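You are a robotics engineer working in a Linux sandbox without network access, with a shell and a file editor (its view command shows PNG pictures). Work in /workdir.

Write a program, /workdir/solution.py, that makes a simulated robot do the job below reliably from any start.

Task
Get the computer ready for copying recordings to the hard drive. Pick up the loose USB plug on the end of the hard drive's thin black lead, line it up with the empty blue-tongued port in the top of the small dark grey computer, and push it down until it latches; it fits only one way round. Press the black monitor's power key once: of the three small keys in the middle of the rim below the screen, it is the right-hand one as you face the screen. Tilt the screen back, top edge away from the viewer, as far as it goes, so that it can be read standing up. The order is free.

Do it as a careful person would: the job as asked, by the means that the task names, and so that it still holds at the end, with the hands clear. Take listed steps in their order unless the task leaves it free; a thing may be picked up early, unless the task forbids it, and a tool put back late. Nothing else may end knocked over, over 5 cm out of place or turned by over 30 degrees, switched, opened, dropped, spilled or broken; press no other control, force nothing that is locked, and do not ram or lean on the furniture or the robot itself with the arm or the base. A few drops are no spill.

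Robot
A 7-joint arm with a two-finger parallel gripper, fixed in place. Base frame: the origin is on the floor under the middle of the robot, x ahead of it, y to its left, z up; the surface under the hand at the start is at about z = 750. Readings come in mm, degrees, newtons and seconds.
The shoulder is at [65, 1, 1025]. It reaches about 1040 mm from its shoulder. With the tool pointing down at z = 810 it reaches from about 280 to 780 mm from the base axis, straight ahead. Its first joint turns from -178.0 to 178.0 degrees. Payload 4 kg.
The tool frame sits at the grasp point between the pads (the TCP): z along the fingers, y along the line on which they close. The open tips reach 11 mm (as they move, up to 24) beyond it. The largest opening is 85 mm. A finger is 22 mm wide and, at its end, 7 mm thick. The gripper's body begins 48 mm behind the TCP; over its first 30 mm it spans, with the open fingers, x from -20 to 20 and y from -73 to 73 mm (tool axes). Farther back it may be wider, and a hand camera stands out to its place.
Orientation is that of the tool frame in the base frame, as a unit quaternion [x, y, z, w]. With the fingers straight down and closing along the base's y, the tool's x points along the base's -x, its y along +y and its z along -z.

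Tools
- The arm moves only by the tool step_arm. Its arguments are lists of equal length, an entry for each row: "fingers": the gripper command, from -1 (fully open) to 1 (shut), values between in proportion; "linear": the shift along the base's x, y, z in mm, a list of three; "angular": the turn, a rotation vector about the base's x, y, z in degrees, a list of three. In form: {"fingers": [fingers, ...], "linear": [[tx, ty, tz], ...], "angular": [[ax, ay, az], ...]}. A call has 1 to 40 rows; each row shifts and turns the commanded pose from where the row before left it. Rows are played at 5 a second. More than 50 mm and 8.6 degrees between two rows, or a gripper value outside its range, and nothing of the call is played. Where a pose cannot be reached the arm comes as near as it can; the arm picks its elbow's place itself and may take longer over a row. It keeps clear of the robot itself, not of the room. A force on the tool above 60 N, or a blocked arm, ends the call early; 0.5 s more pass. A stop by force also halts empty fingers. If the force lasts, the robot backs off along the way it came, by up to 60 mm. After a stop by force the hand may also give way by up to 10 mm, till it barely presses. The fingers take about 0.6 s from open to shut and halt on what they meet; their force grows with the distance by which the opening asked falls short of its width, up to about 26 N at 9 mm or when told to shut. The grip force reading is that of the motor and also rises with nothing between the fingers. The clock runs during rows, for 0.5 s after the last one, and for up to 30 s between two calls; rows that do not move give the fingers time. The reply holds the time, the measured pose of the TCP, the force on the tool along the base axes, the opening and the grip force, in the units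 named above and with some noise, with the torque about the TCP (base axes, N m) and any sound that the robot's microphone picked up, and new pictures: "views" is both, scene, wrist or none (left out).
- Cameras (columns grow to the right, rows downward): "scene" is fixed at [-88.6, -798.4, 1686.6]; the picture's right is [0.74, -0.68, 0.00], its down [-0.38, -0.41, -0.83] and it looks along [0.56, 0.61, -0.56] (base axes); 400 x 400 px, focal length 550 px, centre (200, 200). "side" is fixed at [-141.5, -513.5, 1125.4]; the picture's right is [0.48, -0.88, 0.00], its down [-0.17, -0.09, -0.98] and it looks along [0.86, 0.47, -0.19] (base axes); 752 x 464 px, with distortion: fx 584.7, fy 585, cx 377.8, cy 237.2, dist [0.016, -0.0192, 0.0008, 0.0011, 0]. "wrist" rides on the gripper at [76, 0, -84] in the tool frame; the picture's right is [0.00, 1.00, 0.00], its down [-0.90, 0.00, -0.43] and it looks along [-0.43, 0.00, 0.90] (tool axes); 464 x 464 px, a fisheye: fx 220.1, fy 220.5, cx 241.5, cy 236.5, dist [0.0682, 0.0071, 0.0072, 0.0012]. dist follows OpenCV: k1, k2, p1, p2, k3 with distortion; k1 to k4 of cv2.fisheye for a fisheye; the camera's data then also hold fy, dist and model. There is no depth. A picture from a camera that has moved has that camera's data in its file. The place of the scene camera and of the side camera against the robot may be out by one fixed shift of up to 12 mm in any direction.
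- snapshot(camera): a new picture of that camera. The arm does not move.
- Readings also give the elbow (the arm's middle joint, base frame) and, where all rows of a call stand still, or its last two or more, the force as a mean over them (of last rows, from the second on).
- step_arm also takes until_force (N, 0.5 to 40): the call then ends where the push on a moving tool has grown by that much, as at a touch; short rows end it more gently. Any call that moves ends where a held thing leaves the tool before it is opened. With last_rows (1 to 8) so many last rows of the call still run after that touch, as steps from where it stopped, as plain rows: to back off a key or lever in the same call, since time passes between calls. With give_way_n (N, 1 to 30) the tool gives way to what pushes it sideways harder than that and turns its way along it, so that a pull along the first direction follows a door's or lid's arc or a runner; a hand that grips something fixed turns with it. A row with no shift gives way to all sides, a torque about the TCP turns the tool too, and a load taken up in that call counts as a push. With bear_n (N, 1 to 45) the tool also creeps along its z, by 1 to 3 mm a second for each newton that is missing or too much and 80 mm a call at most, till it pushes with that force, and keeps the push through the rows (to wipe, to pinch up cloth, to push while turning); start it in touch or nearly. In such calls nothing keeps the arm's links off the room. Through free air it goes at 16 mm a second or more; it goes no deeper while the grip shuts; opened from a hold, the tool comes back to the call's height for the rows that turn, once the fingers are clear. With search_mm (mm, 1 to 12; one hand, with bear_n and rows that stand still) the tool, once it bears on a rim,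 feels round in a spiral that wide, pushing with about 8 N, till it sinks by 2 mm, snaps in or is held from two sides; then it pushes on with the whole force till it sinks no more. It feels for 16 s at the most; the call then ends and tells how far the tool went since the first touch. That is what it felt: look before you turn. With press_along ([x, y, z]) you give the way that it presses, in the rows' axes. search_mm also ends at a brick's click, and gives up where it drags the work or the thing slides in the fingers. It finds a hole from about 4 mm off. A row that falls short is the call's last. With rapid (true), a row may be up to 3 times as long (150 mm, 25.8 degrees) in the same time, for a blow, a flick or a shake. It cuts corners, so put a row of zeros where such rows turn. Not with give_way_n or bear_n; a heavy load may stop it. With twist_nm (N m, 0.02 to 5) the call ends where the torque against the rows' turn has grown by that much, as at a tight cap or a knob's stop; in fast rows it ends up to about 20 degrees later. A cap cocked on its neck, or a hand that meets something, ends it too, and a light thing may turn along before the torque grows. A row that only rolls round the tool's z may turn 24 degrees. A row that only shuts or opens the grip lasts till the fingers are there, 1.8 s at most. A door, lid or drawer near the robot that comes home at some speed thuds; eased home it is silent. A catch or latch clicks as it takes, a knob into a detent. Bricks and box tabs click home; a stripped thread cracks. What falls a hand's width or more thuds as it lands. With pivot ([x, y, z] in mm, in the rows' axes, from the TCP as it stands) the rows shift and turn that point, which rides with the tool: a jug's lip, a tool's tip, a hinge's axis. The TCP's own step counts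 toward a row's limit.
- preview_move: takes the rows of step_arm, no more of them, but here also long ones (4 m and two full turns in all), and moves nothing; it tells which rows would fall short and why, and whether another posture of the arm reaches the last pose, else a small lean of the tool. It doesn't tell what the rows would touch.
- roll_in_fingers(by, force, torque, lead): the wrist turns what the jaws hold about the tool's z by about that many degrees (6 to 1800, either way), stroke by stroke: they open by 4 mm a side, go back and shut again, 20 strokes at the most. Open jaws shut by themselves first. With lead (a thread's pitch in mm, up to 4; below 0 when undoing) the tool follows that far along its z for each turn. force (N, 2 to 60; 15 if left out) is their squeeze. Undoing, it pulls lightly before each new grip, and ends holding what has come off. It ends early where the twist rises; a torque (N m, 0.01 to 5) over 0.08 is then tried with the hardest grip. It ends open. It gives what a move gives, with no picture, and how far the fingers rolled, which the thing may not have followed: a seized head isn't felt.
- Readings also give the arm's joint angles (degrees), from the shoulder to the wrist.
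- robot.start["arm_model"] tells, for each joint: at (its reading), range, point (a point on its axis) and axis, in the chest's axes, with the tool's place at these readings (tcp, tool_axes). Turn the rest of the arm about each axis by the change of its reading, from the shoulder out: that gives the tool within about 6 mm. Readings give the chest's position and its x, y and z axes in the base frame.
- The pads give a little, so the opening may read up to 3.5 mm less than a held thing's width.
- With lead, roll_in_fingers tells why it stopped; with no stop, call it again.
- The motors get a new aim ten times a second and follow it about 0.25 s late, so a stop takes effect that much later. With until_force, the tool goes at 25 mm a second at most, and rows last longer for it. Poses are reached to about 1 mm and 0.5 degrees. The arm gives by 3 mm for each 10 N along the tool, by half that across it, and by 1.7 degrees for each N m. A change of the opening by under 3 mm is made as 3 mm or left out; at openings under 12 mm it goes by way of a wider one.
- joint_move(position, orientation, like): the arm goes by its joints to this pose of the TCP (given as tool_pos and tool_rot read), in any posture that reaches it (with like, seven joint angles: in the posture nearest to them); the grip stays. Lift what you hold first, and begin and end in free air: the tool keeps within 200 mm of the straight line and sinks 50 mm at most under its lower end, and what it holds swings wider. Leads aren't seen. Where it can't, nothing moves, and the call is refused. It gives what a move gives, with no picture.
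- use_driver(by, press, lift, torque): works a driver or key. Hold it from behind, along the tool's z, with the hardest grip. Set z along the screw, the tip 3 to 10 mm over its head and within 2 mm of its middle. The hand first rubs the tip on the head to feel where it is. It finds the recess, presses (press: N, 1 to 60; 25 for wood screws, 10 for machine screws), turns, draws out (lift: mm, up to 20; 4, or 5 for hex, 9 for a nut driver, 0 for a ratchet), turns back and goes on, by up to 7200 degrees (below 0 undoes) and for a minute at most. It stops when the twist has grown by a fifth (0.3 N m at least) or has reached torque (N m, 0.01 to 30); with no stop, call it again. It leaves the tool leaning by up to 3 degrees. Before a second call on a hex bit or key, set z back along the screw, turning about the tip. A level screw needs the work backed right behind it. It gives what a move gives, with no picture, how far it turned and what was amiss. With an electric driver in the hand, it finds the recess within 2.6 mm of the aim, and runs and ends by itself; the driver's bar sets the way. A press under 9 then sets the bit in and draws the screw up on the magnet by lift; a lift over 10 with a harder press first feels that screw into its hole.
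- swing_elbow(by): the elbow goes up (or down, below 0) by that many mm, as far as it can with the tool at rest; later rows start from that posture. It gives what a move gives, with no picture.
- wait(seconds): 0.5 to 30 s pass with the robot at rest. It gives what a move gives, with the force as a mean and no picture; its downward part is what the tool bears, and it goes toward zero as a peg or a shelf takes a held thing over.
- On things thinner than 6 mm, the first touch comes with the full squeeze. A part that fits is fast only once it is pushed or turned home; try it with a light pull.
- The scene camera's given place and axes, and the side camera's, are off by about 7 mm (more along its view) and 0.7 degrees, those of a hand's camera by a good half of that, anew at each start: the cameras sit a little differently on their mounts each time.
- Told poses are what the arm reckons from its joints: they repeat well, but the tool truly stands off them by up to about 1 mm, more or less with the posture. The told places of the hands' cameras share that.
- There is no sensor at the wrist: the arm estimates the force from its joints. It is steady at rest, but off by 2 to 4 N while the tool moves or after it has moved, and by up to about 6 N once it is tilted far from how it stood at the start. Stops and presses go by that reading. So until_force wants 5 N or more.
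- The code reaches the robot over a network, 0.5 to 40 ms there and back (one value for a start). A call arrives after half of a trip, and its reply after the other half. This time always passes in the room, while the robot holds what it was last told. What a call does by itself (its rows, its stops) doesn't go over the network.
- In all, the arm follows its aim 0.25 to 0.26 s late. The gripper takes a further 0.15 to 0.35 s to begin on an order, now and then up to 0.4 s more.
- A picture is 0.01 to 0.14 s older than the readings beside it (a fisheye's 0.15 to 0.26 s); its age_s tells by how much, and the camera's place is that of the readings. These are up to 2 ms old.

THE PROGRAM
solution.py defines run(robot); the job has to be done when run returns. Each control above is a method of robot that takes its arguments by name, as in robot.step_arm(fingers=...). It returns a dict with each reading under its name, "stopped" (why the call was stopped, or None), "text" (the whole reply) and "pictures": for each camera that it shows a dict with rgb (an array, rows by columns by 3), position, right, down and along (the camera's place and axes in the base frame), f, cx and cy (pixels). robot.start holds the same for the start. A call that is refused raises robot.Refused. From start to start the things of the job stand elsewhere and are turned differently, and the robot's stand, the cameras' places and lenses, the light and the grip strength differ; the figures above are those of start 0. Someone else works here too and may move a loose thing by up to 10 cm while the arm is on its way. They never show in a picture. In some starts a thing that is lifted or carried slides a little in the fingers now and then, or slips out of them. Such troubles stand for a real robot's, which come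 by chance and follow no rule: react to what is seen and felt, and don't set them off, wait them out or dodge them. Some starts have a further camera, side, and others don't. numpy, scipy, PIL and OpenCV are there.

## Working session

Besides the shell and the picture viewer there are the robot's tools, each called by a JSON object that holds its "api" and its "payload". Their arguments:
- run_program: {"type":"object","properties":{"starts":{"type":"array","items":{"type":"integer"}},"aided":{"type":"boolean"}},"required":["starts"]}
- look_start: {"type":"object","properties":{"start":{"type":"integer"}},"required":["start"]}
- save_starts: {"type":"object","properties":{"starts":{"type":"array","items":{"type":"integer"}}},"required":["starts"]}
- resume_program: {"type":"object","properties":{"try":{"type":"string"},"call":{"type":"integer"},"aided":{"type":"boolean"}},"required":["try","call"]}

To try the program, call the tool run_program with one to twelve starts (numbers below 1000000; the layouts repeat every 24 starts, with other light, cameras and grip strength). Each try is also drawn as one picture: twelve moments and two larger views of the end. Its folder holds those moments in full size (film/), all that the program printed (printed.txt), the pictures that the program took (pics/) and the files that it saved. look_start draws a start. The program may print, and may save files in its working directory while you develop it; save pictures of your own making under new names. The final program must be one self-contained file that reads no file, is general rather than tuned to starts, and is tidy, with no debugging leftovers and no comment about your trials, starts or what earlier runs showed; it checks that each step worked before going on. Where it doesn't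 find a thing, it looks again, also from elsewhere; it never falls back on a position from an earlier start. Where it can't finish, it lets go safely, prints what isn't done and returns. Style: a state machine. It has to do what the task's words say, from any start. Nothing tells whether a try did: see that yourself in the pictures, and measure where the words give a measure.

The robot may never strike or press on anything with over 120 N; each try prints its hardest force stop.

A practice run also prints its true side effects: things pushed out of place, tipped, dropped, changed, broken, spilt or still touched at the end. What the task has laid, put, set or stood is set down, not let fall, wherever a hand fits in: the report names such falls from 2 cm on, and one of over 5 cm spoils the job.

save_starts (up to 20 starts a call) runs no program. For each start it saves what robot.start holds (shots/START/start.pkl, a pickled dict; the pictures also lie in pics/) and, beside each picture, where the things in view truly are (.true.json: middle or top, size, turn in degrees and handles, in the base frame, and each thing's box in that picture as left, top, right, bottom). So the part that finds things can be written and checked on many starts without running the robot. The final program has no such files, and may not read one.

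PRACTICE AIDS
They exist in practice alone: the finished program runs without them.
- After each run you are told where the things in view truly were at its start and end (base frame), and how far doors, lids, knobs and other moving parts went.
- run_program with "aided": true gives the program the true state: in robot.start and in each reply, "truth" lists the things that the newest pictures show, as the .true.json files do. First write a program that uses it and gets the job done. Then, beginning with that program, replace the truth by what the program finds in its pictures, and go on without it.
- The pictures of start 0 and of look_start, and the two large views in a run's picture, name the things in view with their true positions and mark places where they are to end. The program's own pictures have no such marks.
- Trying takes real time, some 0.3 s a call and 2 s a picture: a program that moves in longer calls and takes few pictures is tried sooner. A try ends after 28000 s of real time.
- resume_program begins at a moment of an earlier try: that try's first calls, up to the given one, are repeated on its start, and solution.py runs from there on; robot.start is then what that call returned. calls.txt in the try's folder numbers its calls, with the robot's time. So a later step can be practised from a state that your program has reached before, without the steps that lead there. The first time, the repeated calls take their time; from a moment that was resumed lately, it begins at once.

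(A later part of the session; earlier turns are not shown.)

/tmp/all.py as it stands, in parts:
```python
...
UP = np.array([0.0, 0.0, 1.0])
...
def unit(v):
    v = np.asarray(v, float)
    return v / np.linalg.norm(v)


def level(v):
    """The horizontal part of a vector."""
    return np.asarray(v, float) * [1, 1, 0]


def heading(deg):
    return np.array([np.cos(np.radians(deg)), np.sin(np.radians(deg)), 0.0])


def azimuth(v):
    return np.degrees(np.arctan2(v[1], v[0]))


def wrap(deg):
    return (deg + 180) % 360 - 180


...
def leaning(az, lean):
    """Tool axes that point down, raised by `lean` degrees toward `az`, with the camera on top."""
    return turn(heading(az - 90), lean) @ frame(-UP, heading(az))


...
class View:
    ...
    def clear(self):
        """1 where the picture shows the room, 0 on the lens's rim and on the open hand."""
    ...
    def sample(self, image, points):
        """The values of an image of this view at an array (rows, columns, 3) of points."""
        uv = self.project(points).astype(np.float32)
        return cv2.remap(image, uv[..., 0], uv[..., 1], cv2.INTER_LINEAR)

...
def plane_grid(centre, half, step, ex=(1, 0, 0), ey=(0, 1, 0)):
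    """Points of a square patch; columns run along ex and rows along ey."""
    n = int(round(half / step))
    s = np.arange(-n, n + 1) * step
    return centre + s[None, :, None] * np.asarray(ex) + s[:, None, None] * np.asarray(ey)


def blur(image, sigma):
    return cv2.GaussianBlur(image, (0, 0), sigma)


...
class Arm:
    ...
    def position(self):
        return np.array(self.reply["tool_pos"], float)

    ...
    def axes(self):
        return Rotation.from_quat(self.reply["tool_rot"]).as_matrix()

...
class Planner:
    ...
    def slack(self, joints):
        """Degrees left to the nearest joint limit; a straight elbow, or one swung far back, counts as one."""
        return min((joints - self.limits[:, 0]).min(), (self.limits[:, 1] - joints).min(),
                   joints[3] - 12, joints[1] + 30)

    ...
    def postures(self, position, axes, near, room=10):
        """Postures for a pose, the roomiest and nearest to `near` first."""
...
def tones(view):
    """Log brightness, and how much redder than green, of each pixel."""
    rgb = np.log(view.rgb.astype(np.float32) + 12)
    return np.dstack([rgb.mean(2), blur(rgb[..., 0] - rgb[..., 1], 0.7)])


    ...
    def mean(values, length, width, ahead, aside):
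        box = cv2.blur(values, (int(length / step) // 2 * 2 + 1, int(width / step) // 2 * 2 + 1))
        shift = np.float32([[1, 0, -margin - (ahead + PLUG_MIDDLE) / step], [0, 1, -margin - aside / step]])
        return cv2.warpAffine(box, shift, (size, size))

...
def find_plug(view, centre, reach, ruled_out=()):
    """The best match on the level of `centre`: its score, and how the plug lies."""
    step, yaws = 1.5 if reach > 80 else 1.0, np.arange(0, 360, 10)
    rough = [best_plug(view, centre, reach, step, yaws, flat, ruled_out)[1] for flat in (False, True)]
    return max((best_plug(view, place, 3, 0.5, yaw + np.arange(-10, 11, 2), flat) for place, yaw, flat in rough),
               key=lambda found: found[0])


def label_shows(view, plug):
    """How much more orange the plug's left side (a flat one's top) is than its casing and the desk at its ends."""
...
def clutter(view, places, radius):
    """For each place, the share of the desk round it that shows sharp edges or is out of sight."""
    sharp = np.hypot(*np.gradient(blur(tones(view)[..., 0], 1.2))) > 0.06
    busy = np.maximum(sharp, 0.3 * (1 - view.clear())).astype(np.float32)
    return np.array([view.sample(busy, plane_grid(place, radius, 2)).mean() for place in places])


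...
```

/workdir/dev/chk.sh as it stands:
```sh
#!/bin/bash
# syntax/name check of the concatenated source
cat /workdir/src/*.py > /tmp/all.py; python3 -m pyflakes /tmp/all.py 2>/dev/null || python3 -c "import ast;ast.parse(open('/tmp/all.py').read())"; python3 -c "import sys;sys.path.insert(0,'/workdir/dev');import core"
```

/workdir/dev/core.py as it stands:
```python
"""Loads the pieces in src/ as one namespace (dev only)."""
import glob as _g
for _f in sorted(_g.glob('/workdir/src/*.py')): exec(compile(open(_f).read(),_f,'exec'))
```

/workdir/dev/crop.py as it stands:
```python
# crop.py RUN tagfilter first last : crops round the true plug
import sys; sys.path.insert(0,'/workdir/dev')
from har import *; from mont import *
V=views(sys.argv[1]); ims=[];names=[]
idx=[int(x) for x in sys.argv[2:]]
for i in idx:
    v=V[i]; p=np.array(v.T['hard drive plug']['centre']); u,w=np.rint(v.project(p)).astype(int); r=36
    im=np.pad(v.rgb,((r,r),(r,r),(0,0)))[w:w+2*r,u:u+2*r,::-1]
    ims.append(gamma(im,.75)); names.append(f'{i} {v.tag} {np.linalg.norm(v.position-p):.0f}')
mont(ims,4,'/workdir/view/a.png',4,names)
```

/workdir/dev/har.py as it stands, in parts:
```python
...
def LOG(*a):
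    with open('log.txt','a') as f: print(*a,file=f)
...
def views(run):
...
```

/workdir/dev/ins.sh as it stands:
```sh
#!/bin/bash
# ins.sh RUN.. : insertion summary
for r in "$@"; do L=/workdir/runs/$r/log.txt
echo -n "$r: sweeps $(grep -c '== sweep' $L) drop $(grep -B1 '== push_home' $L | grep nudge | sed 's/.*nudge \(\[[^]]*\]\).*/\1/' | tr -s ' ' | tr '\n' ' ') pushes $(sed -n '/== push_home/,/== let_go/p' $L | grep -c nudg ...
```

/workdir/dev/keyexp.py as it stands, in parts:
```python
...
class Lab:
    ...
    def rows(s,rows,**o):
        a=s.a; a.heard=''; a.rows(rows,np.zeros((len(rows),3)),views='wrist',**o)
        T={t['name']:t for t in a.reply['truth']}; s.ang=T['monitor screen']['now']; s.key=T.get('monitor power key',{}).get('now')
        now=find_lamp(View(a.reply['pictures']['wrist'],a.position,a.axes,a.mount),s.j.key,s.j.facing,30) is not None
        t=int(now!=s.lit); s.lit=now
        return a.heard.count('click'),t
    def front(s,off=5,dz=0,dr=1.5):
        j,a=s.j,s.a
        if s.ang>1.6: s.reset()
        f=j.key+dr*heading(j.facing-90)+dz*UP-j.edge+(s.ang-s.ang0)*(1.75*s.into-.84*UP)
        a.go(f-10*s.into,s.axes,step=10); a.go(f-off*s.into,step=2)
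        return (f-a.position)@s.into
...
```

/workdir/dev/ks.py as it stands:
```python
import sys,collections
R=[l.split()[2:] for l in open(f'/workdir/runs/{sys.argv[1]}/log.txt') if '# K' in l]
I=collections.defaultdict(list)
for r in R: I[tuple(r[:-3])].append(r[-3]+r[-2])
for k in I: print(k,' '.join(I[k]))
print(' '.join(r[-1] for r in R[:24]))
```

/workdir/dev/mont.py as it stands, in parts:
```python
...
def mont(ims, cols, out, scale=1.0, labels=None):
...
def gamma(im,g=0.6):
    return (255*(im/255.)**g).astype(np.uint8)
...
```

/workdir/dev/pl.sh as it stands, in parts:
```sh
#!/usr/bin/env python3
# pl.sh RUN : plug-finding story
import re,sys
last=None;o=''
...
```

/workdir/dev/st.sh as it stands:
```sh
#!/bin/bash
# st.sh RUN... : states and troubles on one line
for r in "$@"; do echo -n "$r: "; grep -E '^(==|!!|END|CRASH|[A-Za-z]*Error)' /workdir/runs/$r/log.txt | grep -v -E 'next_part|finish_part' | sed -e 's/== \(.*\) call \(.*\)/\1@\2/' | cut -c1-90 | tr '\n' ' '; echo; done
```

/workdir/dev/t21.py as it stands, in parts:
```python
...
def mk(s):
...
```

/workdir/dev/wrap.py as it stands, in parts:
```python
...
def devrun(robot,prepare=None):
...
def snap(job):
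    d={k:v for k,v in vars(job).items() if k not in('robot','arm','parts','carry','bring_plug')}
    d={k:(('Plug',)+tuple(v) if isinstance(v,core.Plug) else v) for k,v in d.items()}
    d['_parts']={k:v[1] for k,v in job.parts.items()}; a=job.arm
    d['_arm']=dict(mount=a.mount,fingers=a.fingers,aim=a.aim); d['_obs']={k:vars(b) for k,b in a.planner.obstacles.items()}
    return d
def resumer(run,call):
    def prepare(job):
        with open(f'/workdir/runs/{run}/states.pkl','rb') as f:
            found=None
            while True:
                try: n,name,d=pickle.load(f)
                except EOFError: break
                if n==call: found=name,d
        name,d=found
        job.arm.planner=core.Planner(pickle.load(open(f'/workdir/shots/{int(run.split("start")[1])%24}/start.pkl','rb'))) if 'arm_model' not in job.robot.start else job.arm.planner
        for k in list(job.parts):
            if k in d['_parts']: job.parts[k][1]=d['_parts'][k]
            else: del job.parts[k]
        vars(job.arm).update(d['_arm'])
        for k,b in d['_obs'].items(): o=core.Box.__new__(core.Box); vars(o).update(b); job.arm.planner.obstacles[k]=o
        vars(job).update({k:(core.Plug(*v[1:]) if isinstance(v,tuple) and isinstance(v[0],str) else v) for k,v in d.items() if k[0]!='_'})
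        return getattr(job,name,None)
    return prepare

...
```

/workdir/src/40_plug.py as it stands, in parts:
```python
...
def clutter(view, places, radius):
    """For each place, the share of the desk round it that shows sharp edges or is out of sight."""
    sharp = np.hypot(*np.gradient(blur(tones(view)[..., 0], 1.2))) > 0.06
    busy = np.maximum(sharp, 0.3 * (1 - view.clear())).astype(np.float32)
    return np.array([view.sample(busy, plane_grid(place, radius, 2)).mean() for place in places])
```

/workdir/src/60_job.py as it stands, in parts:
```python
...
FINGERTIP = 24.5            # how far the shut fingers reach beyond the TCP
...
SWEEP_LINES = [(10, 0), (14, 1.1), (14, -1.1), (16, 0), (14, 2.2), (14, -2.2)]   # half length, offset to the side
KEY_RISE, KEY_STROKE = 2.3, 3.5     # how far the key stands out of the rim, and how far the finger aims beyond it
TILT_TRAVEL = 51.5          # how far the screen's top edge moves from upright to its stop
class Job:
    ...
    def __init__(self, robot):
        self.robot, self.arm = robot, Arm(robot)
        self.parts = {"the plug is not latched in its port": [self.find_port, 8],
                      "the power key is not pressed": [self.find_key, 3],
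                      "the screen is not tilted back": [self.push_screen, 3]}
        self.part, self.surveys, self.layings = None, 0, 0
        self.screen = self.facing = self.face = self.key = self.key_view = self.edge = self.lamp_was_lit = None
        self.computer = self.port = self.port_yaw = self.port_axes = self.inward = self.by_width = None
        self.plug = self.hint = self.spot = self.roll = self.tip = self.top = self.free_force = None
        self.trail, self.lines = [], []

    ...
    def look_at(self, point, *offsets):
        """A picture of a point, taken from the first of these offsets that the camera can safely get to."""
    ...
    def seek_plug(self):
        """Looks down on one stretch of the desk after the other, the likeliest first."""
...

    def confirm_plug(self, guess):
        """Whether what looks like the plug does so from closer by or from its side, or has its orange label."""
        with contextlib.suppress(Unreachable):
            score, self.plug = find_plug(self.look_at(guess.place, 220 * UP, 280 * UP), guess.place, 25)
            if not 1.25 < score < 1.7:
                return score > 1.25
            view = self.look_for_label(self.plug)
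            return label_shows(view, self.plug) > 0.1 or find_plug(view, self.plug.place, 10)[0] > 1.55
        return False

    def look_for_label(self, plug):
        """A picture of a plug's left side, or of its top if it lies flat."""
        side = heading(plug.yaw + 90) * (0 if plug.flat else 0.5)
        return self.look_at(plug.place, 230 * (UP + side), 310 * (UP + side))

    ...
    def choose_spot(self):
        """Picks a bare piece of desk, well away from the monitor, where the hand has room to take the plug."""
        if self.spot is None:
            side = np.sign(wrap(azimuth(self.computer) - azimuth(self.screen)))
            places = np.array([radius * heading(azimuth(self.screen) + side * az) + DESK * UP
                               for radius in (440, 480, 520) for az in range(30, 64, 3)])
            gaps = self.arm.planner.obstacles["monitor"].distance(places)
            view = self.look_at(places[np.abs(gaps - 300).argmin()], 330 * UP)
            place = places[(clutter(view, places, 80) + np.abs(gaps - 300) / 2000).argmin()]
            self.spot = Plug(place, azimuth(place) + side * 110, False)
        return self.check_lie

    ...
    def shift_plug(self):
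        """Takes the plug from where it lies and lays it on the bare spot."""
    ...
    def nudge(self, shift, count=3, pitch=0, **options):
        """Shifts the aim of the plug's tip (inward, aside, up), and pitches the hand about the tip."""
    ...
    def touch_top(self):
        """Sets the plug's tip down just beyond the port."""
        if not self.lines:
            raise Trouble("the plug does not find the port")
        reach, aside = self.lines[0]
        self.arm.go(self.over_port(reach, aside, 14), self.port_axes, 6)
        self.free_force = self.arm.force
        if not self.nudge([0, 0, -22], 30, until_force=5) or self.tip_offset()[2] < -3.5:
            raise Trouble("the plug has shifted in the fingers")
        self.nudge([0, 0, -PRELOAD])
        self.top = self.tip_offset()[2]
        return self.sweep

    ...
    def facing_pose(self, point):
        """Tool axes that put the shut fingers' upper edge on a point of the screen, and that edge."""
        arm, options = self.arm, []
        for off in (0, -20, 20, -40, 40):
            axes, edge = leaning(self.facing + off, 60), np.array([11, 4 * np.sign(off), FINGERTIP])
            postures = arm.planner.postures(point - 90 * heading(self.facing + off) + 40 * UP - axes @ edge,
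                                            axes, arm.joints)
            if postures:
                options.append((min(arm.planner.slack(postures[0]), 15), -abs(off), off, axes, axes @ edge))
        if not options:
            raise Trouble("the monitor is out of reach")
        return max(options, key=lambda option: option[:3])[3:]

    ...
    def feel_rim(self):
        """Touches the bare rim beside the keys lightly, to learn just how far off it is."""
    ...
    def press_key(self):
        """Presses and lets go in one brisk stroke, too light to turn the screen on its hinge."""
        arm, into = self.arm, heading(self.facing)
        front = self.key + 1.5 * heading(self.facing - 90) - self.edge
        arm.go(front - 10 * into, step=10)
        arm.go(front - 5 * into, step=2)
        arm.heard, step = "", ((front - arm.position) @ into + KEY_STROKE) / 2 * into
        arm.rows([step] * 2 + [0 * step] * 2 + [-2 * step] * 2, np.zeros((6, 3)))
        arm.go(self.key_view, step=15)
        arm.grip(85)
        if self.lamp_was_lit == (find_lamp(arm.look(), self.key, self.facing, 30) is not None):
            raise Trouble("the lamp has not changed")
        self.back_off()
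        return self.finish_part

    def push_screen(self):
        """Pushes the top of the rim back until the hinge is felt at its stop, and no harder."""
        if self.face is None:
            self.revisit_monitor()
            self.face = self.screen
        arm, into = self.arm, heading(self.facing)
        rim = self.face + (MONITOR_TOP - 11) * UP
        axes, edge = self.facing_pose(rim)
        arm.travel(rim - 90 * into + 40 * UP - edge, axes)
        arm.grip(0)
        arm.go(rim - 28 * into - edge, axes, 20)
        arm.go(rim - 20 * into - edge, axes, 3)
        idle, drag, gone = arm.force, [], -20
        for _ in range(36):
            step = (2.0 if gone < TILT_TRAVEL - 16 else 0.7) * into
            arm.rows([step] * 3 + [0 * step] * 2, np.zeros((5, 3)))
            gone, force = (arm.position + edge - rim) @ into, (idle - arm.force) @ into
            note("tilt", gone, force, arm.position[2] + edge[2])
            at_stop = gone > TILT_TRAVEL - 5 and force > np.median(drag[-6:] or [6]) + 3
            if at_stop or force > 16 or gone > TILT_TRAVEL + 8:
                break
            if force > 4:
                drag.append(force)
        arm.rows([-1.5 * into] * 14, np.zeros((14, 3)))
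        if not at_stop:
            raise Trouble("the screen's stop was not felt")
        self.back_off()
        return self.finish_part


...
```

```bash
cd /workdir; cat > dev/t26.py <<'E'
import sys; sys.path.insert(0,'/workdir/dev')
from t21 import *
for s in (0,5,12,18,23):
    j,p0,R=mk(s); a=j.arm; o=f'{s}: az {azimuth(j.screen):.0f} facing {j.facing:.0f} '
    for z in (KEY_HEIGHT,MONITOR_TOP-11):
      for off in (-40,-20,0,10,20,40):
        point=j.screen+z*UP; axes=leaning(j.facing+off,60); edge=np.array([11,7*np.sign(off),FINGERTIP])
        P=a.planner.postures(point-90*heading(j.facing+off)+40*UP-axes@edge,axes,np.array([0,10,0,90,0,80,0.]))
        o+=f'{off}:{a.planner.slack(P[0]):.0f} ' if P else f'{off}:- '
      o+='| '
    print(o)
E
python3 dev/t26.py; dev/st.sh 050_start30
```

```text
0: az -29 facing 31 -40:18 -20:26 0:42 10:31 20:17 40:- | -40:36 -20:48 0:24 10:11 20:- 40:- | 
5: az -32 facing 31 -40:26 -20:33 0:38 10:24 20:- 40:- | -40:43 -20:44 0:24 10:- 20:- 40:- | 
12: az -72 facing -14 -40:31 -20:38 0:40 10:17 20:- 40:- | -40:47 -20:50 0:20 10:- 20:- 40:- | 
18: az -13 facing 31 -40:- -20:8 0:31 10:25 20:32 40:20 | -40:18 -20:29 0:41 10:31 20:21 40:1 | 
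23: az -75 facing -14 -40:40 -20:45 0:25 10:- 20:- 40:- | -40:52 -20:45 0:- 10:- 20:- 40:- | 
050_start30: survey@0 find_port@11 seek_plug@18 choose_spot@26 check_lie@29 shift_plug@29 check_lie@48 view_plug@50 grip_faces@53 bring_plug@57 touch_top@64 sweep@67 push_home@76 let_go@87 find_key@100 feel_rim@109 press_key@125 push_screen@134 withdraw@161 END [] 
```

```bash
cd /workdir && cat > solution.py <<'E'
import sys; sys.path.insert(0,'/workdir/dev')
from keyexp import *
def prep(job):
    resumer('050_start30',125)(job)
    def exp():
        L=Lab(job); i=L.into; j=job
        def pose(off,lean):
            L.a.go(j.key_view,L.axes)
            L.axes=leaning(j.facing+off,lean); j.edge=L.axes@np.array([11,7*np.sign(off),FINGERTIP])
            j.key_view=j.key-70*unit(level(L.axes[:,2]))+30*UP-j.edge
            L.a.go(j.key_view,L.axes); j.feel_rim(); L.rows([0*i]); L.ang0=L.ang
        for off,lean,n,vs in ((0,60,16,((1,3.5),)),(-20,60,30,((1,3.5),(2,4.2),(3,4.2)))):
          pose(off,lean)
          for rep in range(n):
            for nin,depth in vs:
                d=(L.front(5,0,1)+depth)*i
                r=L.rows([d/nin]*nin+[-14*i,0*i])
                LOG('  # K',off,nin,depth,*r,L.ang)
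    return exp
def run(robot): devrun(robot,prep)
E
```

```text
(no output)
```

{"api": "resume_program", "payload": {"try": "050_start30", "call": 125, "aided": true}}

```text
start 30: the program ran to its end; ended at 856 s after 535 calls; force stops 0; side effects: none; picture: runs/057_start30/film.png
truly, at the start (base frame, mm): hard drive plug middle [442.0, -209.0, 757.0], turned 33.0 degrees; small computer middle [901.0, 42.0, 815.0], turned -174.0 degrees; monitor power key middle [621.0, -398.0, 820.0], slid to -0.0 (shut 0.0, open 1.0); monitor screen middle [636.0, -384.0, 962.0], turned to 0.1 degrees (shut -15.0, open 4.0)
truly, at the end (base frame, mm): hard drive plug middle [918.0, 114.0, 891.0], turned -174.0 degrees; small computer middle [901.0, 42.0, 815.0], turned -174.0 degrees; monitor power key middle [626.0, -398.0, 819.0], slid to -0.0 (shut 0.0, open 1.0); monitor screen middle [641.0, -384.0, 962.0], turned to 0.3 degrees (shut -15.0, open 4.0); monitor brighter key middle [615.0, -379.0, 819.0], slid to -0.0 (shut 0.0, open 1.0); monitor dimmer key middle [605.0, -362.0, 819.0], slid to -0.0 (shut 0.0, open 1.0); monitor middle [665.0, -370.0, 844.0], turned -59.0 degrees; tuner display middle [518.0, -345.0, 800.0], turned to -0.0 degrees (shut -150.0, open 150.0); clip tuner middle [515.0, -354.0, 774.0], turned -26.0 degrees; tuner clip lever middle [513.0, -359.0, 761.0], turned to -3.3 degrees (shut -3.0, open 20.0); mahogany ukulele c string tuning peg middle [462.0, -368.0, 768.0], turned to -0.0 degrees (shut 0.0, open 360.0); mahogany ukulele g string tuning peg middle [447.0, -398.0, 776.0], turned to -0.0 degrees (shut 0.0, open 360.0); nail clipper lever middle [438.0, -443.0, 768.0], turned to -0.0 degrees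 (shut 0.0, open 28.0); nail clipper middle [437.0, -437.0, 756.0], turned -83.0 degrees; red-dot string sleeve middle [440.0, -503.0, 752.0], its own corners [[434.0, -451.0, 752.0], [387.0, -516.0, 752.0], [447.0, -556.0, 752.0], [493.0, -489.0, 752.0]], 100% lying open; pliers handle middle [434.0, -328.0, 758.0], turned to -0.0 degrees (shut 0.0, open 62.0)
truly, parts that move: monitor power key slides from 0 (shut) to 1 (open) mm: -0 at the start, -0 to -0 on the way, -0 at the end; monitor screen turns from -15 (shut) to 4 (open) degrees: 0.1 at the start, -0.3 to 1.9 on the way, 0.3 at the end; capo lever turns from 0 (shut) to -24 (open) degrees: 0 at the start, 0 to 0 on the way, 0 at the end; spruce ukulele e string tuning peg turns from 0 (shut) to 360 (open) degrees: 0 at the start, 0 to 0 on the way, 0 at the end; tuner display turns from -150 (shut) to 150 (open) degrees: -0 at the start, -0 to -0 on the way, -0 at the end; monitor dimmer key slides from 0 (shut) to 1 (open) mm: -0 at the start, -0 to -0 on the way, -0 at the end; pliers handle turns from 0 (shut) to 62 (open) degrees: -0 at the start, -0 to -0 on the way, -0 at the end; mahogany ukulele c string tuning peg turns from 0 (shut) to 360 (open) degrees: -0 at the start, -0 to -0 on the way, -0 at the end
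END ['the power key is not pressed', 'the screen is not tilted back']
```

```bash
cd /workdir && python3 dev/ks.py $(ls runs | tail -1)
```

```text
('0', '1', '3.5') 11 11 11 11 11 11 21 11 11 11 11 11 11 11 11 11
('-20', '1', '3.5') 11 11 11 11 11 11 11 11 11 11 11 11 11 11 11 11 11 11 11 11 11 11 11 11 11 11 11 11 11 11
('-20', '2', '4.2') 11 11 11 11 11 11 11 11 11 11 11 11 11 11 11 11 11 11 11 11 11 11 11 11 11 11 11 11 11 11
('-20', '3', '4.2') 11 11 11 11 11 11 11 11 11 11 11 11 11 11 11 11 10 11 11 11 11 11 10 11 11 11 11 11 11 11
0.5 0.7 0.8 0.9 1.3 1.4 1.6 1.9 0.4 0.6 0.8 0.9 1.1 1.2 1.2 1.3 1.5 1.5 1.6 1.6 1.6 1.7 -0.2 -0.2
```

```bash
cd /workdir && python3 - <<'E'
p='src/60_job.py'; s=open(p).read()
def rep(a,b):
    global s
    assert s.count(a)==1,a
    s=s.replace(a,b)
rep('''        """Tool axes that put the shut fingers' upper edge on a point of the screen, and that edge."""
        arm, options = self.arm, []
        for off in (0, -20, 20, -40, 40):
            axes, edge = leaning(self.facing + off, 60), np.array([11, 4 * np.sign(off), FINGERTIP])
            postures = arm.planner.postures(point - 90 * heading(self.facing + off) + 40 * UP - axes @ edge,
                                            axes, arm.joints)
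            if postures:
                options.append((min(arm.planner.slack(postures[0]), 15), -abs(off), off, axes, axes @ edge))
''','''        """Tool axes that put an upper corner of the shut fingers on a point of the screen, and that corner."""
        arm, options = self.arm, []
        for off in (-20, 20, -40, 40):
            axes = leaning(self.facing + off, 60)
            corner = axes @ [11, 7 * np.sign(off), FINGERTIP]
            postures = arm.planner.postures(point - 90 * heading(self.facing + off) + 40 * UP - corner,
                                            axes, arm.joints)
            if postures:
                options.append((min(arm.planner.slack(postures[0]), 15), -abs(off), -off, axes, corner))
''')
s=s.replace('self.edge','self.corner')
old=s[s.index('    def push_screen'):]
new=old.replace('axes, edge =','axes, corner =').replace(' - edge',' - corner').replace('+ edge -','+ corner -').replace('edge[2]','corner[2]')
s=s.replace(old,new)
rep('''        """Presses and lets go in one brisk stroke, too light to turn the screen on its hinge."""
''','''        """Presses and lets go in one brisk, short stroke, so that the key has no time to chatter."""
''')
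rep('''self.key + 1.5 * heading(self.facing - 90) - self.corner''','''self.key + heading(self.facing - 90) - self.corner''')
rep('''        arm.heard, step = "", ((front - arm.position) @ into + KEY_STROKE) / 2 * into
        arm.rows([step] * 2 + [0 * step] * 2 + [-2 * step] * 2, np.zeros((6, 3)))
''','''        arm.rows(np.outer([(front - arm.position) @ into + KEY_STROKE, -14, 0], into), np.zeros((3, 3)))
''')
rep('KEY_RISE, KEY_STROKE = 2.3, 3.5 ','KEY_RISE, KEY_STROKE = 2.3, 3.9 ')
rep('''            at_stop = gone > TILT_TRAVEL - 5 and force > np.median(drag[-6:] or [6]) + 3
''','''            stiffer = force > np.median(drag[-6:] or [6]) + 3
            at_stop = gone > TILT_TRAVEL - 3 and stiffer or gone > TILT_TRAVEL + 4 and force > 5
''')
rep('''if not self.nudge([0, 0, -22], 30, until_force=5) or''','''if not self.nudge([0, 0, -30], 40, until_force=5) or''')
old=s[s.index('    def confirm_plug'):s.index('    def look_for_label')]
rep(old,'''    def confirm_plug(self, guess):
        """Whether a likeness of the plug is clear from closer by, has the label, or is new on the bare desk."""
        with contextlib.suppress(Unreachable):
            score, self.plug = find_plug(self.look_at(guess.place, 220 * UP, 280 * UP), guess.place, 25)
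            if not 1.2 < score < 1.7:
                return score > 1.2
            view = self.look_for_label(self.plug)
            score = max(score, find_plug(view, self.plug.place, 10)[0])
            is_new = self.desk_view is not None and clutter(self.desk_view, [self.plug.place], 25)[0] < 0.05
            return label_shows(view, self.plug) > 0.1 or is_new and score > 1.45
        return False

''')
rep('''            view = self.look_at(places[np.abs(gaps - 300).argmin()], 330 * UP)
            place = places[(clutter(view, places, 80) +''','''            self.desk_view = self.look_at(places[np.abs(gaps - 300).argmin()], 330 * UP)
            place = places[(clutter(self.desk_view, places, 80) +''')
rep("self.plug = self.hint = self.spot = self.roll =","self.plug = self.hint = self.desk_view = self.spot = self.roll =")
open(p,'w').write(s)
p='dev/wrap.py'; s=open(p).read()
s=s.replace("'carry','bring_plug')","'carry','bring_plug','desk_view')")
s=s.replace("        return getattr(job,name,None)","        if 'edge' in d: job.corner=d['edge']\n        job.desk_view=next((v for r in (run,*also) for v in views(r) if v.tag=='choose_spot'),None)\n        return getattr(job,name,None)").replace("def resumer(run,call):","def resumer(run,call,*also):")
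open(p,'w').write(s)
E
dev/chk.sh; python3 - <<'E'
import sys; sys.path.insert(0,'/workdir/dev')
from har import *; from core import *
np.set_printoptions(precision=2,suppress=True,linewidth=200)
F=[(722,261),(726,235),(755,307),(556,329),(553,358),(630,369),(657,16),(722,-22),(402,-267),(442,-159)]
T=[(471,246),(461,130),(487,189),(501,230),(438,-43),(550,100),(600,150),(650,100),(400,300),(700,100)]
for run,dy in (('050_start44',0),('046_start5',-50),('050_start46',0),('050_start31',0),('050_start38',-50),('050_start40',0)):
    v=next(v for v in views(run) if v.tag=='choose_spot')
    f=lambda L: clutter(v,[np.array([x,y+dy,750.]) for x,y in L],25)
    print(run,f(F),f(T))
E
```

```text
050_start44 [0.63 0.52 0.65 0.64 0.43 0.5  0.32 0.22 0.66 0.32] [0.02 0.22 0.11 0.07 0.25 0.07 0.09 0.06 0.05 0.27]
046_start5 [0.58 0.47 0.62 0.41 0.43 0.49 0.32 0.23 0.67 0.37] [0.   0.   0.   0.   0.07 0.   0.01 0.02 0.06 0.25]
050_start46 [0.69 0.66 0.7  0.64 0.43 0.44 0.44 0.18 0.54 0.32] [0.   0.02 0.02 0.02 0.06 0.05 0.17 0.42 0.02 0.01]
050_start31 [0.71 0.61 0.62 0.67 0.44 0.49 0.34 0.24 0.57 0.33] [0.01 0.07 0.04 0.03 0.11 0.05 0.11 0.1  0.02 0.41]
050_start38 [0.6  0.48 0.68 0.73 0.43 0.42 0.31 0.19 0.46 0.31] [0.02 0.19 0.1  0.06 0.11 0.07 0.09 0.06 0.06 0.31]
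050_start40 [0.65 0.47 0.73 0.56 0.4  0.47 0.35 0.25 0.64 0.32] [0.02 0.1  0.05 0.07 0.12 0.06 0.07 0.04 0.07 0.33]
```

```bash
cd /workdir && python3 - <<'E'
import sys; sys.path.insert(0,'/workdir/dev')
from har import *; from core import *
np.set_printoptions(precision=2,suppress=True,linewidth=200)
F=[(722,261),(726,235),(755,307),(556,329),(553,358),(630,369),(402,-267)]
T=[(471,246),(461,130),(487,189),(501,230),(438,-43),(550,100),(600,150),(400,300)]
for th in (.06,.09,.12):
  a=[];b=[]
  for run,dy in (('050_start44',0),('046_start5',-50),('050_start46',0),('050_start31',0),('050_start38',-50),('050_start40',0),('050_start32',0),('050_start35',0),('050_start43',0)):
    v=next(v for v in views(run) if v.tag=='choose_spot')
    sharp = np.hypot(*np.gradient(blur(tones(v)[..., 0], 1.2))) > th
    busy = np.maximum(sharp, 0.3 * (1 - v.clear())).astype(np.float32)
    f=lambda L: [v.sample(busy, plane_grid(np.array([x,y+dy,750.]), 25, 2)).mean() for x,y in L]
    a.append(f(F)); b.append(f(T))
  print(th,np.min(a,0),np.max(b,0))
E
```

```text
0.06 [0.58 0.45 0.62 0.41 0.4  0.41 0.46] [0.02 0.22 0.11 0.07 0.25 0.07 0.17 0.07]
0.09 [0.48 0.35 0.5  0.32 0.32 0.3  0.31] [0.   0.01 0.   0.   0.14 0.01 0.02 0.05]
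0.12 [0.4  0.3  0.41 0.26 0.29 0.22 0.2 ] [0.   0.   0.   0.   0.12 0.   0.   0.05]
```

```bash
cd /workdir && sed -i 's/1.2))) > 0.06/1.2))) > 0.1/' src/40_plug.py && sed -i 's/25)\[0\] < 0.05/25)[0] < 0.15/' src/60_job.py && cat > solution.py <<'E'
import sys; sys.path.insert(0,'/workdir/dev')
from wrap import *
def prep(job):
    st=resumer('050_start44',86)(job)
    for k in list(job.parts)[1:]: del job.parts[k]
    job.parts[list(job.parts)[0]][1]=3
    return st
def run(robot): devrun(robot,prep)
E
dev/chk.sh
```

```text
(no output)
```

{"api": "resume_program", "payload": {"try": "050_start44", "call": 86, "aided": true}}

```text
start 44: the program ran to its end; ended at 602 s after 216 calls; force stops 0; side effects: none; picture: runs/058_start44/film.png
truly, at the start (base frame, mm): hard drive plug middle [442.0, -159.0, 757.0], turned 33.0 degrees; small computer middle [916.0, 160.0, 815.0], turned -165.0 degrees; monitor screen middle [636.0, -334.0, 962.0], turned to 0.0 degrees (shut -15.0, open 4.0); side cutting pliers middle [353.0, -279.0, 757.0], turned -90.0 degrees; torn plain string sleeve middle [298.0, -419.0, 752.0], its own corners [[246.0, -384.0, 752.0], [258.0, -467.0, 752.0], [340.0, -471.0, 752.0], [343.0, -364.0, 752.0]], 100% lying open; felt pick middle [251.0, -479.0, 754.0], turned -90.0 degrees; opened string packet middle [366.0, -414.0, 755.0], turned -52.0 degrees; peach-dot string sleeve middle [338.0, -448.0, 752.0], its own corners [[284.0, -407.0, 752.0], [299.0, -504.0, 752.0], [394.0, -490.0, 752.0], [377.0, -390.0, 752.0]], 100% lying open; mahogany ukulele g string tuning peg middle [445.0, -348.0, 776.0], turned to -0.0 degrees (shut 0.0, open 360.0); long old black string middle [349.0, -465.0, 757.0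]; mahogany ukulele g string middle [366.0, -566.0, 818.0], slid to 0.0 (shut 0.0, open 3.0); pliers handle middle [433.0, -278.0, 758.0], turned to -0.0 degrees (shut 0.0, open 62.0); nail clipper lever middle [437.0, -393.0, 768.0], turned to -0.0 degrees (shut 0.0, open 28.0); mahogany ukulele c string middle [376.0, -571.0, 818.0], slid to 0.0 (shut 0.0, open 3.0); mahogany ukulele c string tuning peg middle [460.0, -318.0, 768.0], turned to -0.0 degrees (shut 0.0, open 360.0)
truly, at the end (base frame, mm): hard drive plug middle [456.0, 241.0, 756.0], turned -177.0 degrees; small computer middle [916.0, 160.0, 815.0], turned -165.0 degrees; monitor screen middle [636.0, -334.0, 962.0], turned to 0.0 degrees (shut -15.0, open 4.0)
truly, parts that move: monitor screen turns from -15 (shut) to 4 (open) degrees: 0 at the start, 0 to 0 on the way, 0 at the end; mahogany ukulele g string tuning peg turns from 0 (shut) to 360 (open) degrees: -0 at the start, -0 to -0 on the way, -0 at the end; mahogany ukulele g string slides from 0 (shut) to 3 (open) mm: 0 at the start, 0 to 0 on the way, 0 at the end; pliers handle turns from 0 (shut) to 62 (open) degrees: -0 at the start, -0 to -0 on the way, -0 at the end; nail clipper lever turns from 0 (shut) to 28 (open) degrees: -0 at the start, -0 to -0 on the way, -0 at the end; mahogany ukulele c string slides from 0 (shut) to 3 (open) mm: 0 at the start, 0 to 0 on the way, 0 at the end; mahogany ukulele c string tuning peg turns from 0 (shut) to 360 (open) degrees: -0 at the start, -0 to -0 on the way, -0 at the end; tuner display turns from -150 (shut) to 150 (open) degrees: -0 at the start, -0 to -0 on the way, -0 at the end
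check_lie the plug does not stay the right way up
check_lie the plug does not stay the right way up
check_lie the plug does not stay the right way up
END ['the plug is not latched in its port']
```

```bash
cd /workdir && dev/pl.sh $(ls runs | tail -1) | cut -c1-700
```

```text
seek_plug@0 T(470,246,750-763) 1.45(471,246,58f) 1.55(471,246,56f) 1.50(471,246,56f) L0.02 check_lie@7 shift_plug@7 1.57(469,245,58f) T(465,241,750-761) 1.71(465,240,78f) check_lie@26 L-0.02 shift_plug@29 1.68(464,240,78f) T(457,244,750-761) 1.39(457,244,88f) check_lie@48 L-0.01 !! check_lie the plug does not stay the right way up; 
recover@52 seek_plug@56 1.86(457,245,88f) 1.94(458,244,88f) check_lie@60 L0.00 shift_plug@62 1.74(457,244,88f) T(461,244,750-761) 1.32(461,244,88f) check_lie@81 L0.00 shift_plug@85 1.75(460,243,86f) T(456,242,750-761) 1.24(456,242,90f) check_lie@104 L-0.01 shift_plug@108 1.70(455,241,88f) T(460,242,750-761) 1.44(459,242,88f) check_lie@127 L0.00 !! check_lie the plug does not stay the right way up; 
recover@131 seek_plug@135 1.82(460,243,88f) 1.87(460,243,88f) check_lie@139 L-0.01 shift_plug@141 1.58(459,241,90f) T(458,245,750-761) 1.20(458,245,94f) check_lie@160 L-0.01 shift_plug@164 1.74(457,245,92f) T(461,246,750-761) 1.37(461,246,90f) check_lie@183 L0.00 shift_plug@187 1.75(460,245,90f) T(456,241,750-761) 1.15(455,241,94f) check_lie@206 L-0.01 !! check_lie the plug does not stay the right way up; 
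recover@210 withdraw@214 END ['the plug is not latched in its port']; 
```

```bash
cd /workdir && cat > solution.py <<'E'
import sys; sys.path.insert(0,'/workdir/dev')
from wrap import *
from core import *
def prep(job):
    resumer('050_start44',86)(job); j=job
    def exp():
        spot=j.spot; j.seek_plug(); j.roll=0
        for place,yaw in (((442,-140),184),(spot.place[:2],spot.yaw),((480,120),125),((420,20),170),((480,120),125),((400,150),100)):
            j.spot=Plug(np.r_[place,DESK],yaw,False); LOG('== go',place,yaw,0)
            try: j.shift_plug()
            except Trouble as e: LOG('!!',e); j.seek_plug()
            j.look_at(j.plug.place,300*UP)
    return exp
def run(robot): devrun(robot,prep)
E
```

```text
(no output)
```

{"api": "resume_program", "payload": {"try": "050_start44", "call": 86, "aided": true}}

```text
start 44: the program ran to its end; ended at 1803 s after 631 calls; force stops 0; side effects: none; picture: runs/059_start44/film.png
truly, at the start (base frame, mm): hard drive plug middle [442.0, -159.0, 757.0], turned 33.0 degrees; small computer middle [916.0, 160.0, 815.0], turned -165.0 degrees; monitor screen middle [636.0, -334.0, 962.0], turned to 0.0 degrees (shut -15.0, open 4.0); side cutting pliers middle [353.0, -279.0, 757.0], turned -90.0 degrees; torn plain string sleeve middle [298.0, -419.0, 752.0], its own corners [[246.0, -384.0, 752.0], [258.0, -467.0, 752.0], [340.0, -471.0, 752.0], [343.0, -364.0, 752.0]], 100% lying open; felt pick middle [251.0, -479.0, 754.0], turned -90.0 degrees; opened string packet middle [366.0, -414.0, 755.0], turned -52.0 degrees; peach-dot string sleeve middle [338.0, -448.0, 752.0], its own corners [[284.0, -407.0, 752.0], [299.0, -504.0, 752.0], [394.0, -490.0, 752.0], [377.0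, -390.0, 752.0]], 100% lying open; mahogany ukulele g string tuning peg middle [445.0, -348.0, 776.0], turned to -0.0 degrees (shut 0.0, open 360.0); long old black string middle [349.0, -465.0, 757.0]; mahogany ukulele g string middle [366.0, -566.0, 818.0], slid to 0.0 (shut 0.0, open 3.0); pliers handle middle [433.0, -278.0, 758.0], turned to -0.0 degrees (shut 0.0, open 62.0); nail clipper lever middle [437.0, -393.0, 768.0], turned to -0.0 degrees (shut 0.0, open 28.0); mahogany ukulele c string middle [376.0, -571.0, 818.0], slid to 0.0 (shut 0.0, open 3.0); mahogany ukulele c string tuning peg middle [460.0, -318.0, 768.0], turned to -0.0 degrees (shut 0.0, open 360.0)
truly, at the end (base frame, mm): hard drive plug middle [417.0, -67.0, 755.0], turned 43.0 degrees; small computer middle [916.0, 160.0, 815.0], turned -165.0 degrees; monitor screen middle [649.0, -327.0, 968.0], turned to -15.0 degrees (shut -15.0, open 4.0)
truly, parts that move: monitor screen turns from -15 (shut) to 4 (open) degrees: 0 at the start, -15 to 0.8 on the way, -15 at the end; mahogany ukulele g string tuning peg turns from 0 (shut) to 360 (open) degrees: -0 at the start, -0 to -0 on the way, -0 at the end; mahogany ukulele g string slides from 0 (shut) to 3 (open) mm: 0 at the start, 0 to 0 on the way, 0 at the end; pliers handle turns from 0 (shut) to 62 (open) degrees: -0 at the start, -0 to -0 on the way, -0 at the end; nail clipper lever turns from 0 (shut) to 28 (open) degrees: -0 at the start, -0 to -0 on the way, -0 at the end; mahogany ukulele c string slides from 0 (shut) to 3 (open) mm: 0 at the start, 0 to 0 on the way, 0 at the end; mahogany ukulele c string tuning peg turns from 0 (shut) to 360 (open) degrees: -0 at the start, -0 to -0 on the way, -0 at the end;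 spruce ukulele e string tuning peg turns from 0 (shut) to 360 (open) degrees: 0 at the start, 0 to 0 on the way, 0 at the end
exp the plug is not in sight
shift_plug a pose is out of reach
seek_plug the plug is not in sight
seek_plug the plug is not in sight
seek_plug the plug is not in sight
seek_plug the plug is not in sight
seek_plug the plug is not in sight
END ['the plug is not latched in its port']
```

```bash
cd /workdir && R=$(ls runs | tail -1); dev/pl.sh $R | cut -c1-900; python3 - $R <<'E'
import sys; sys.path.insert(0,'dev')
from har import *; from mont import *
V=[v for v in views(sys.argv[1]) if abs(v.position[2]-1050)<4]
mont([gamma(v.rgb[:330,40:440,::-1],.7) for v in V[:6]],3,'view/a.png',1,[v.T['hard drive plug']['foot_top_z'][1] for v in V])
E
```

```text
exp@0 T(470,246,750-763) 1.45(470,246,56f) 1.55(471,246,56f) 1.54(471,246,58f) L0.02 go@0 1.60(470,245,58f) T(454,-109,750-762) 1.80(454,-108,136f) go@0 1.79(454,-108,134f) T(456,244,750-760) 1.65(456,243,56f) go@0 1.84(455,243,58f) T(475,121,750-760) 1.64(475,120,80f) go@0 1.94(475,120,80f) !! a pose is out of reach; T(436,110,883-897) 0.95(604,311,20e) T(436,65,883-897) 1.12(290,16,354e) T(384,216,884-898) 0.77(557,330,118f) T(593,186,877-892) 1.49(726,235,204e) T(688,223,833-847) 1.12(721,260,182e) 1.22(750,303,82e) T(713,288,833-847) 0.73(755,307,82e) 1.33(717,260,184e) T(681,246,833-847) 1.09(721,262,182e) T(431,-94,884-898) 0.95(296,-30,-2e) T(620,34,877-892) 1.01(515,4,172e) T(529,326,877-892) 0.89(637,360,76f) T(432,446,877-891) 0.98(482,498,118e) T(369,-242,883-898) 0.98(464,-357,160f) 0.89(840,199,58e) T(259,-357,883-898) 1.12(447,-250,72f) T(477,-397,877-892) 1.53(652,-322,320
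recover@147 seek_plug@154 T(413,-72,749-770) 1.54(413,-70,130e) 1.64(413,-69,130e) 1.20(409,-71,130e) L0.37 check_lie@161 shift_plug@161 1.69(413,-70,130e) !! shift_plug a pose is out of reach; 
recover@175 seek_plug@188 T(417,-67,749-761) 1.22(393,-235,300e) 1.18(391,-238,120e) 1.05(139,-91,46e) 0.87(523,-350,330e) 0.67(586,313,30e) 1.08(463,-359,158f) 0.76(589,311,26e) 1.22(727,227,202e) 1.02(731,236,204e) 0.72(493,-27,56e) 1.01(441,-255,74e) 1.25(749,302,82e) 1.24(755,307,82e) 0.99(751,308,82e) L-0.05 1.27(718,262,192e) 1.31(722,262,182e) 1.35(723,256,182e) L0.02 1.19(620,391,340f) 0.77(619,366,12f) 1.54(652,-322,320e) 1.30(634,-298,114e) 0.13(639,-314,90e) 1.06(525,-348,330f) 1.02(553,360,98f) 1.07(304,-689,68e) 0.74(839,202,52e) 0.85(640,356,70e) !! seek_plug the plug is not in sight; 
recover@269 seek_plug@273 1.14(392,-234,300e) 1.09(393,-234,298e) 0.63(587,312,30e) 1.08(461,-359,138e) 0.79(580,308,346e) 1.24(726,227,204e) 1.05(731,236,204e) 0.71(492,-27,58e) 0.92(447,-250,74f) 1.22(749,303,84e) 1.20(755,307,82e) 1.07(750,308,80e) L-0.04 1.24(717,264,198e) 1.36(722,263,182e) 1.47(722,257,182e) L0.03 1.15(621,390,342f) 1.54(652,-321,320e) 1.05(526,-347,330f) 1.00(554,360,100f) 1.12(304,-690,240e) 0.75(839,202,50e) 0.84(640,356,70e) !! seek_plug the plug is not in sight; 
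recover@342 seek_plug@346 1.12(393,-234,298e) 1.02(393,-234,300e) 0.60(585,311,28e) 1.08(462,-359,138e) 0.83(588,310,26e) 1.16(727,228,204e) 1.09(731,236,204e) 0.75(493,-27,56e) 1.10(441,-254,74e) 1.29(749,304,82e) 1.23(755,308,82e) 1.09(750,309,80e) L-0.04 1.31(717,259,182e) 1.47(722,262,182e) 1.37(723,256,182e) L0.03 1.08(633,369,82f) 1.47(652,-321,318e) 1.00(526,-347,330f) 0.96(553,360,96f) 1.01(305,-690,238e) 0.71(838,202,44e) 0.88(640,355,70e) !! seek_plug the plug is not in sight; 
recover@415 seek_plug@419 1.10(141,-93,44e) 0.81(469,-335,126f) 0.60(587,313,30e) 1.07(462,-359,138e) 0.75(557,329,116f) 1.23(727,227,202e) 1.05(731,236,202e) 0.70(492,-28,54e) 0.97(447,-250,74f) 1.30(750,304,82e) 1.21(755,307,82e) 1.05(751,309,80e) L-0.03 1.15(637,369,98f) 0.96(630,355,280f) 1.18(621,391,340f) 0.76(618,367,6f) 1.37(653,-321,320e) 1.07(529,-344,308f) 1.09(715,266,182e) 1.07(306,-688,238e) 0.81(839,202,48e) 0.86(566,379,206f) !! seek_plug the plug is not in sight; 
recover@488 seek_plug@492 1.22(393,-234,300e) 1.35(389,-235,318e) 1.34(394,-236,300e) L-0.01 1.02(141,-93,46e) 0.83(470,-335,128f) 0.65(587,312,30e) 1.17(428,-92,300e) 0.19(430,-81,120e) 1.02(464,-358,160f) 0.76(589,311,28e) 1.27(727,228,202e) 1.14(731,236,204e) 0.77(492,-27,58e) 1.12(441,-254,74e) 1.32(749,303,82e) 1.17(755,307,82e) 1.15(621,391,340f) 1.37(652,-321,320e) 1.04(513,-377,320f) 1.00(553,360,96f) 1.12(305,-689,238e) 0.79(840,199,58e) 0.82(643,355,78e) !! seek_plug the plug is not in sight; 
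recover@560 find_key@564 feel_rim@573 press_key@591 push_screen@600 withdraw@627 END ['the plug is not latched in its port']; Traceback (most recent call last):
  File "<stdin>", line 4, in <module>
  File "/workdir/dev/mont.py", line 4, in mont
    h=max(i.shape[0] for i in ims); w=max(i.shape[1] for i in ims)
ValueError: max() iterable argument is empty
```

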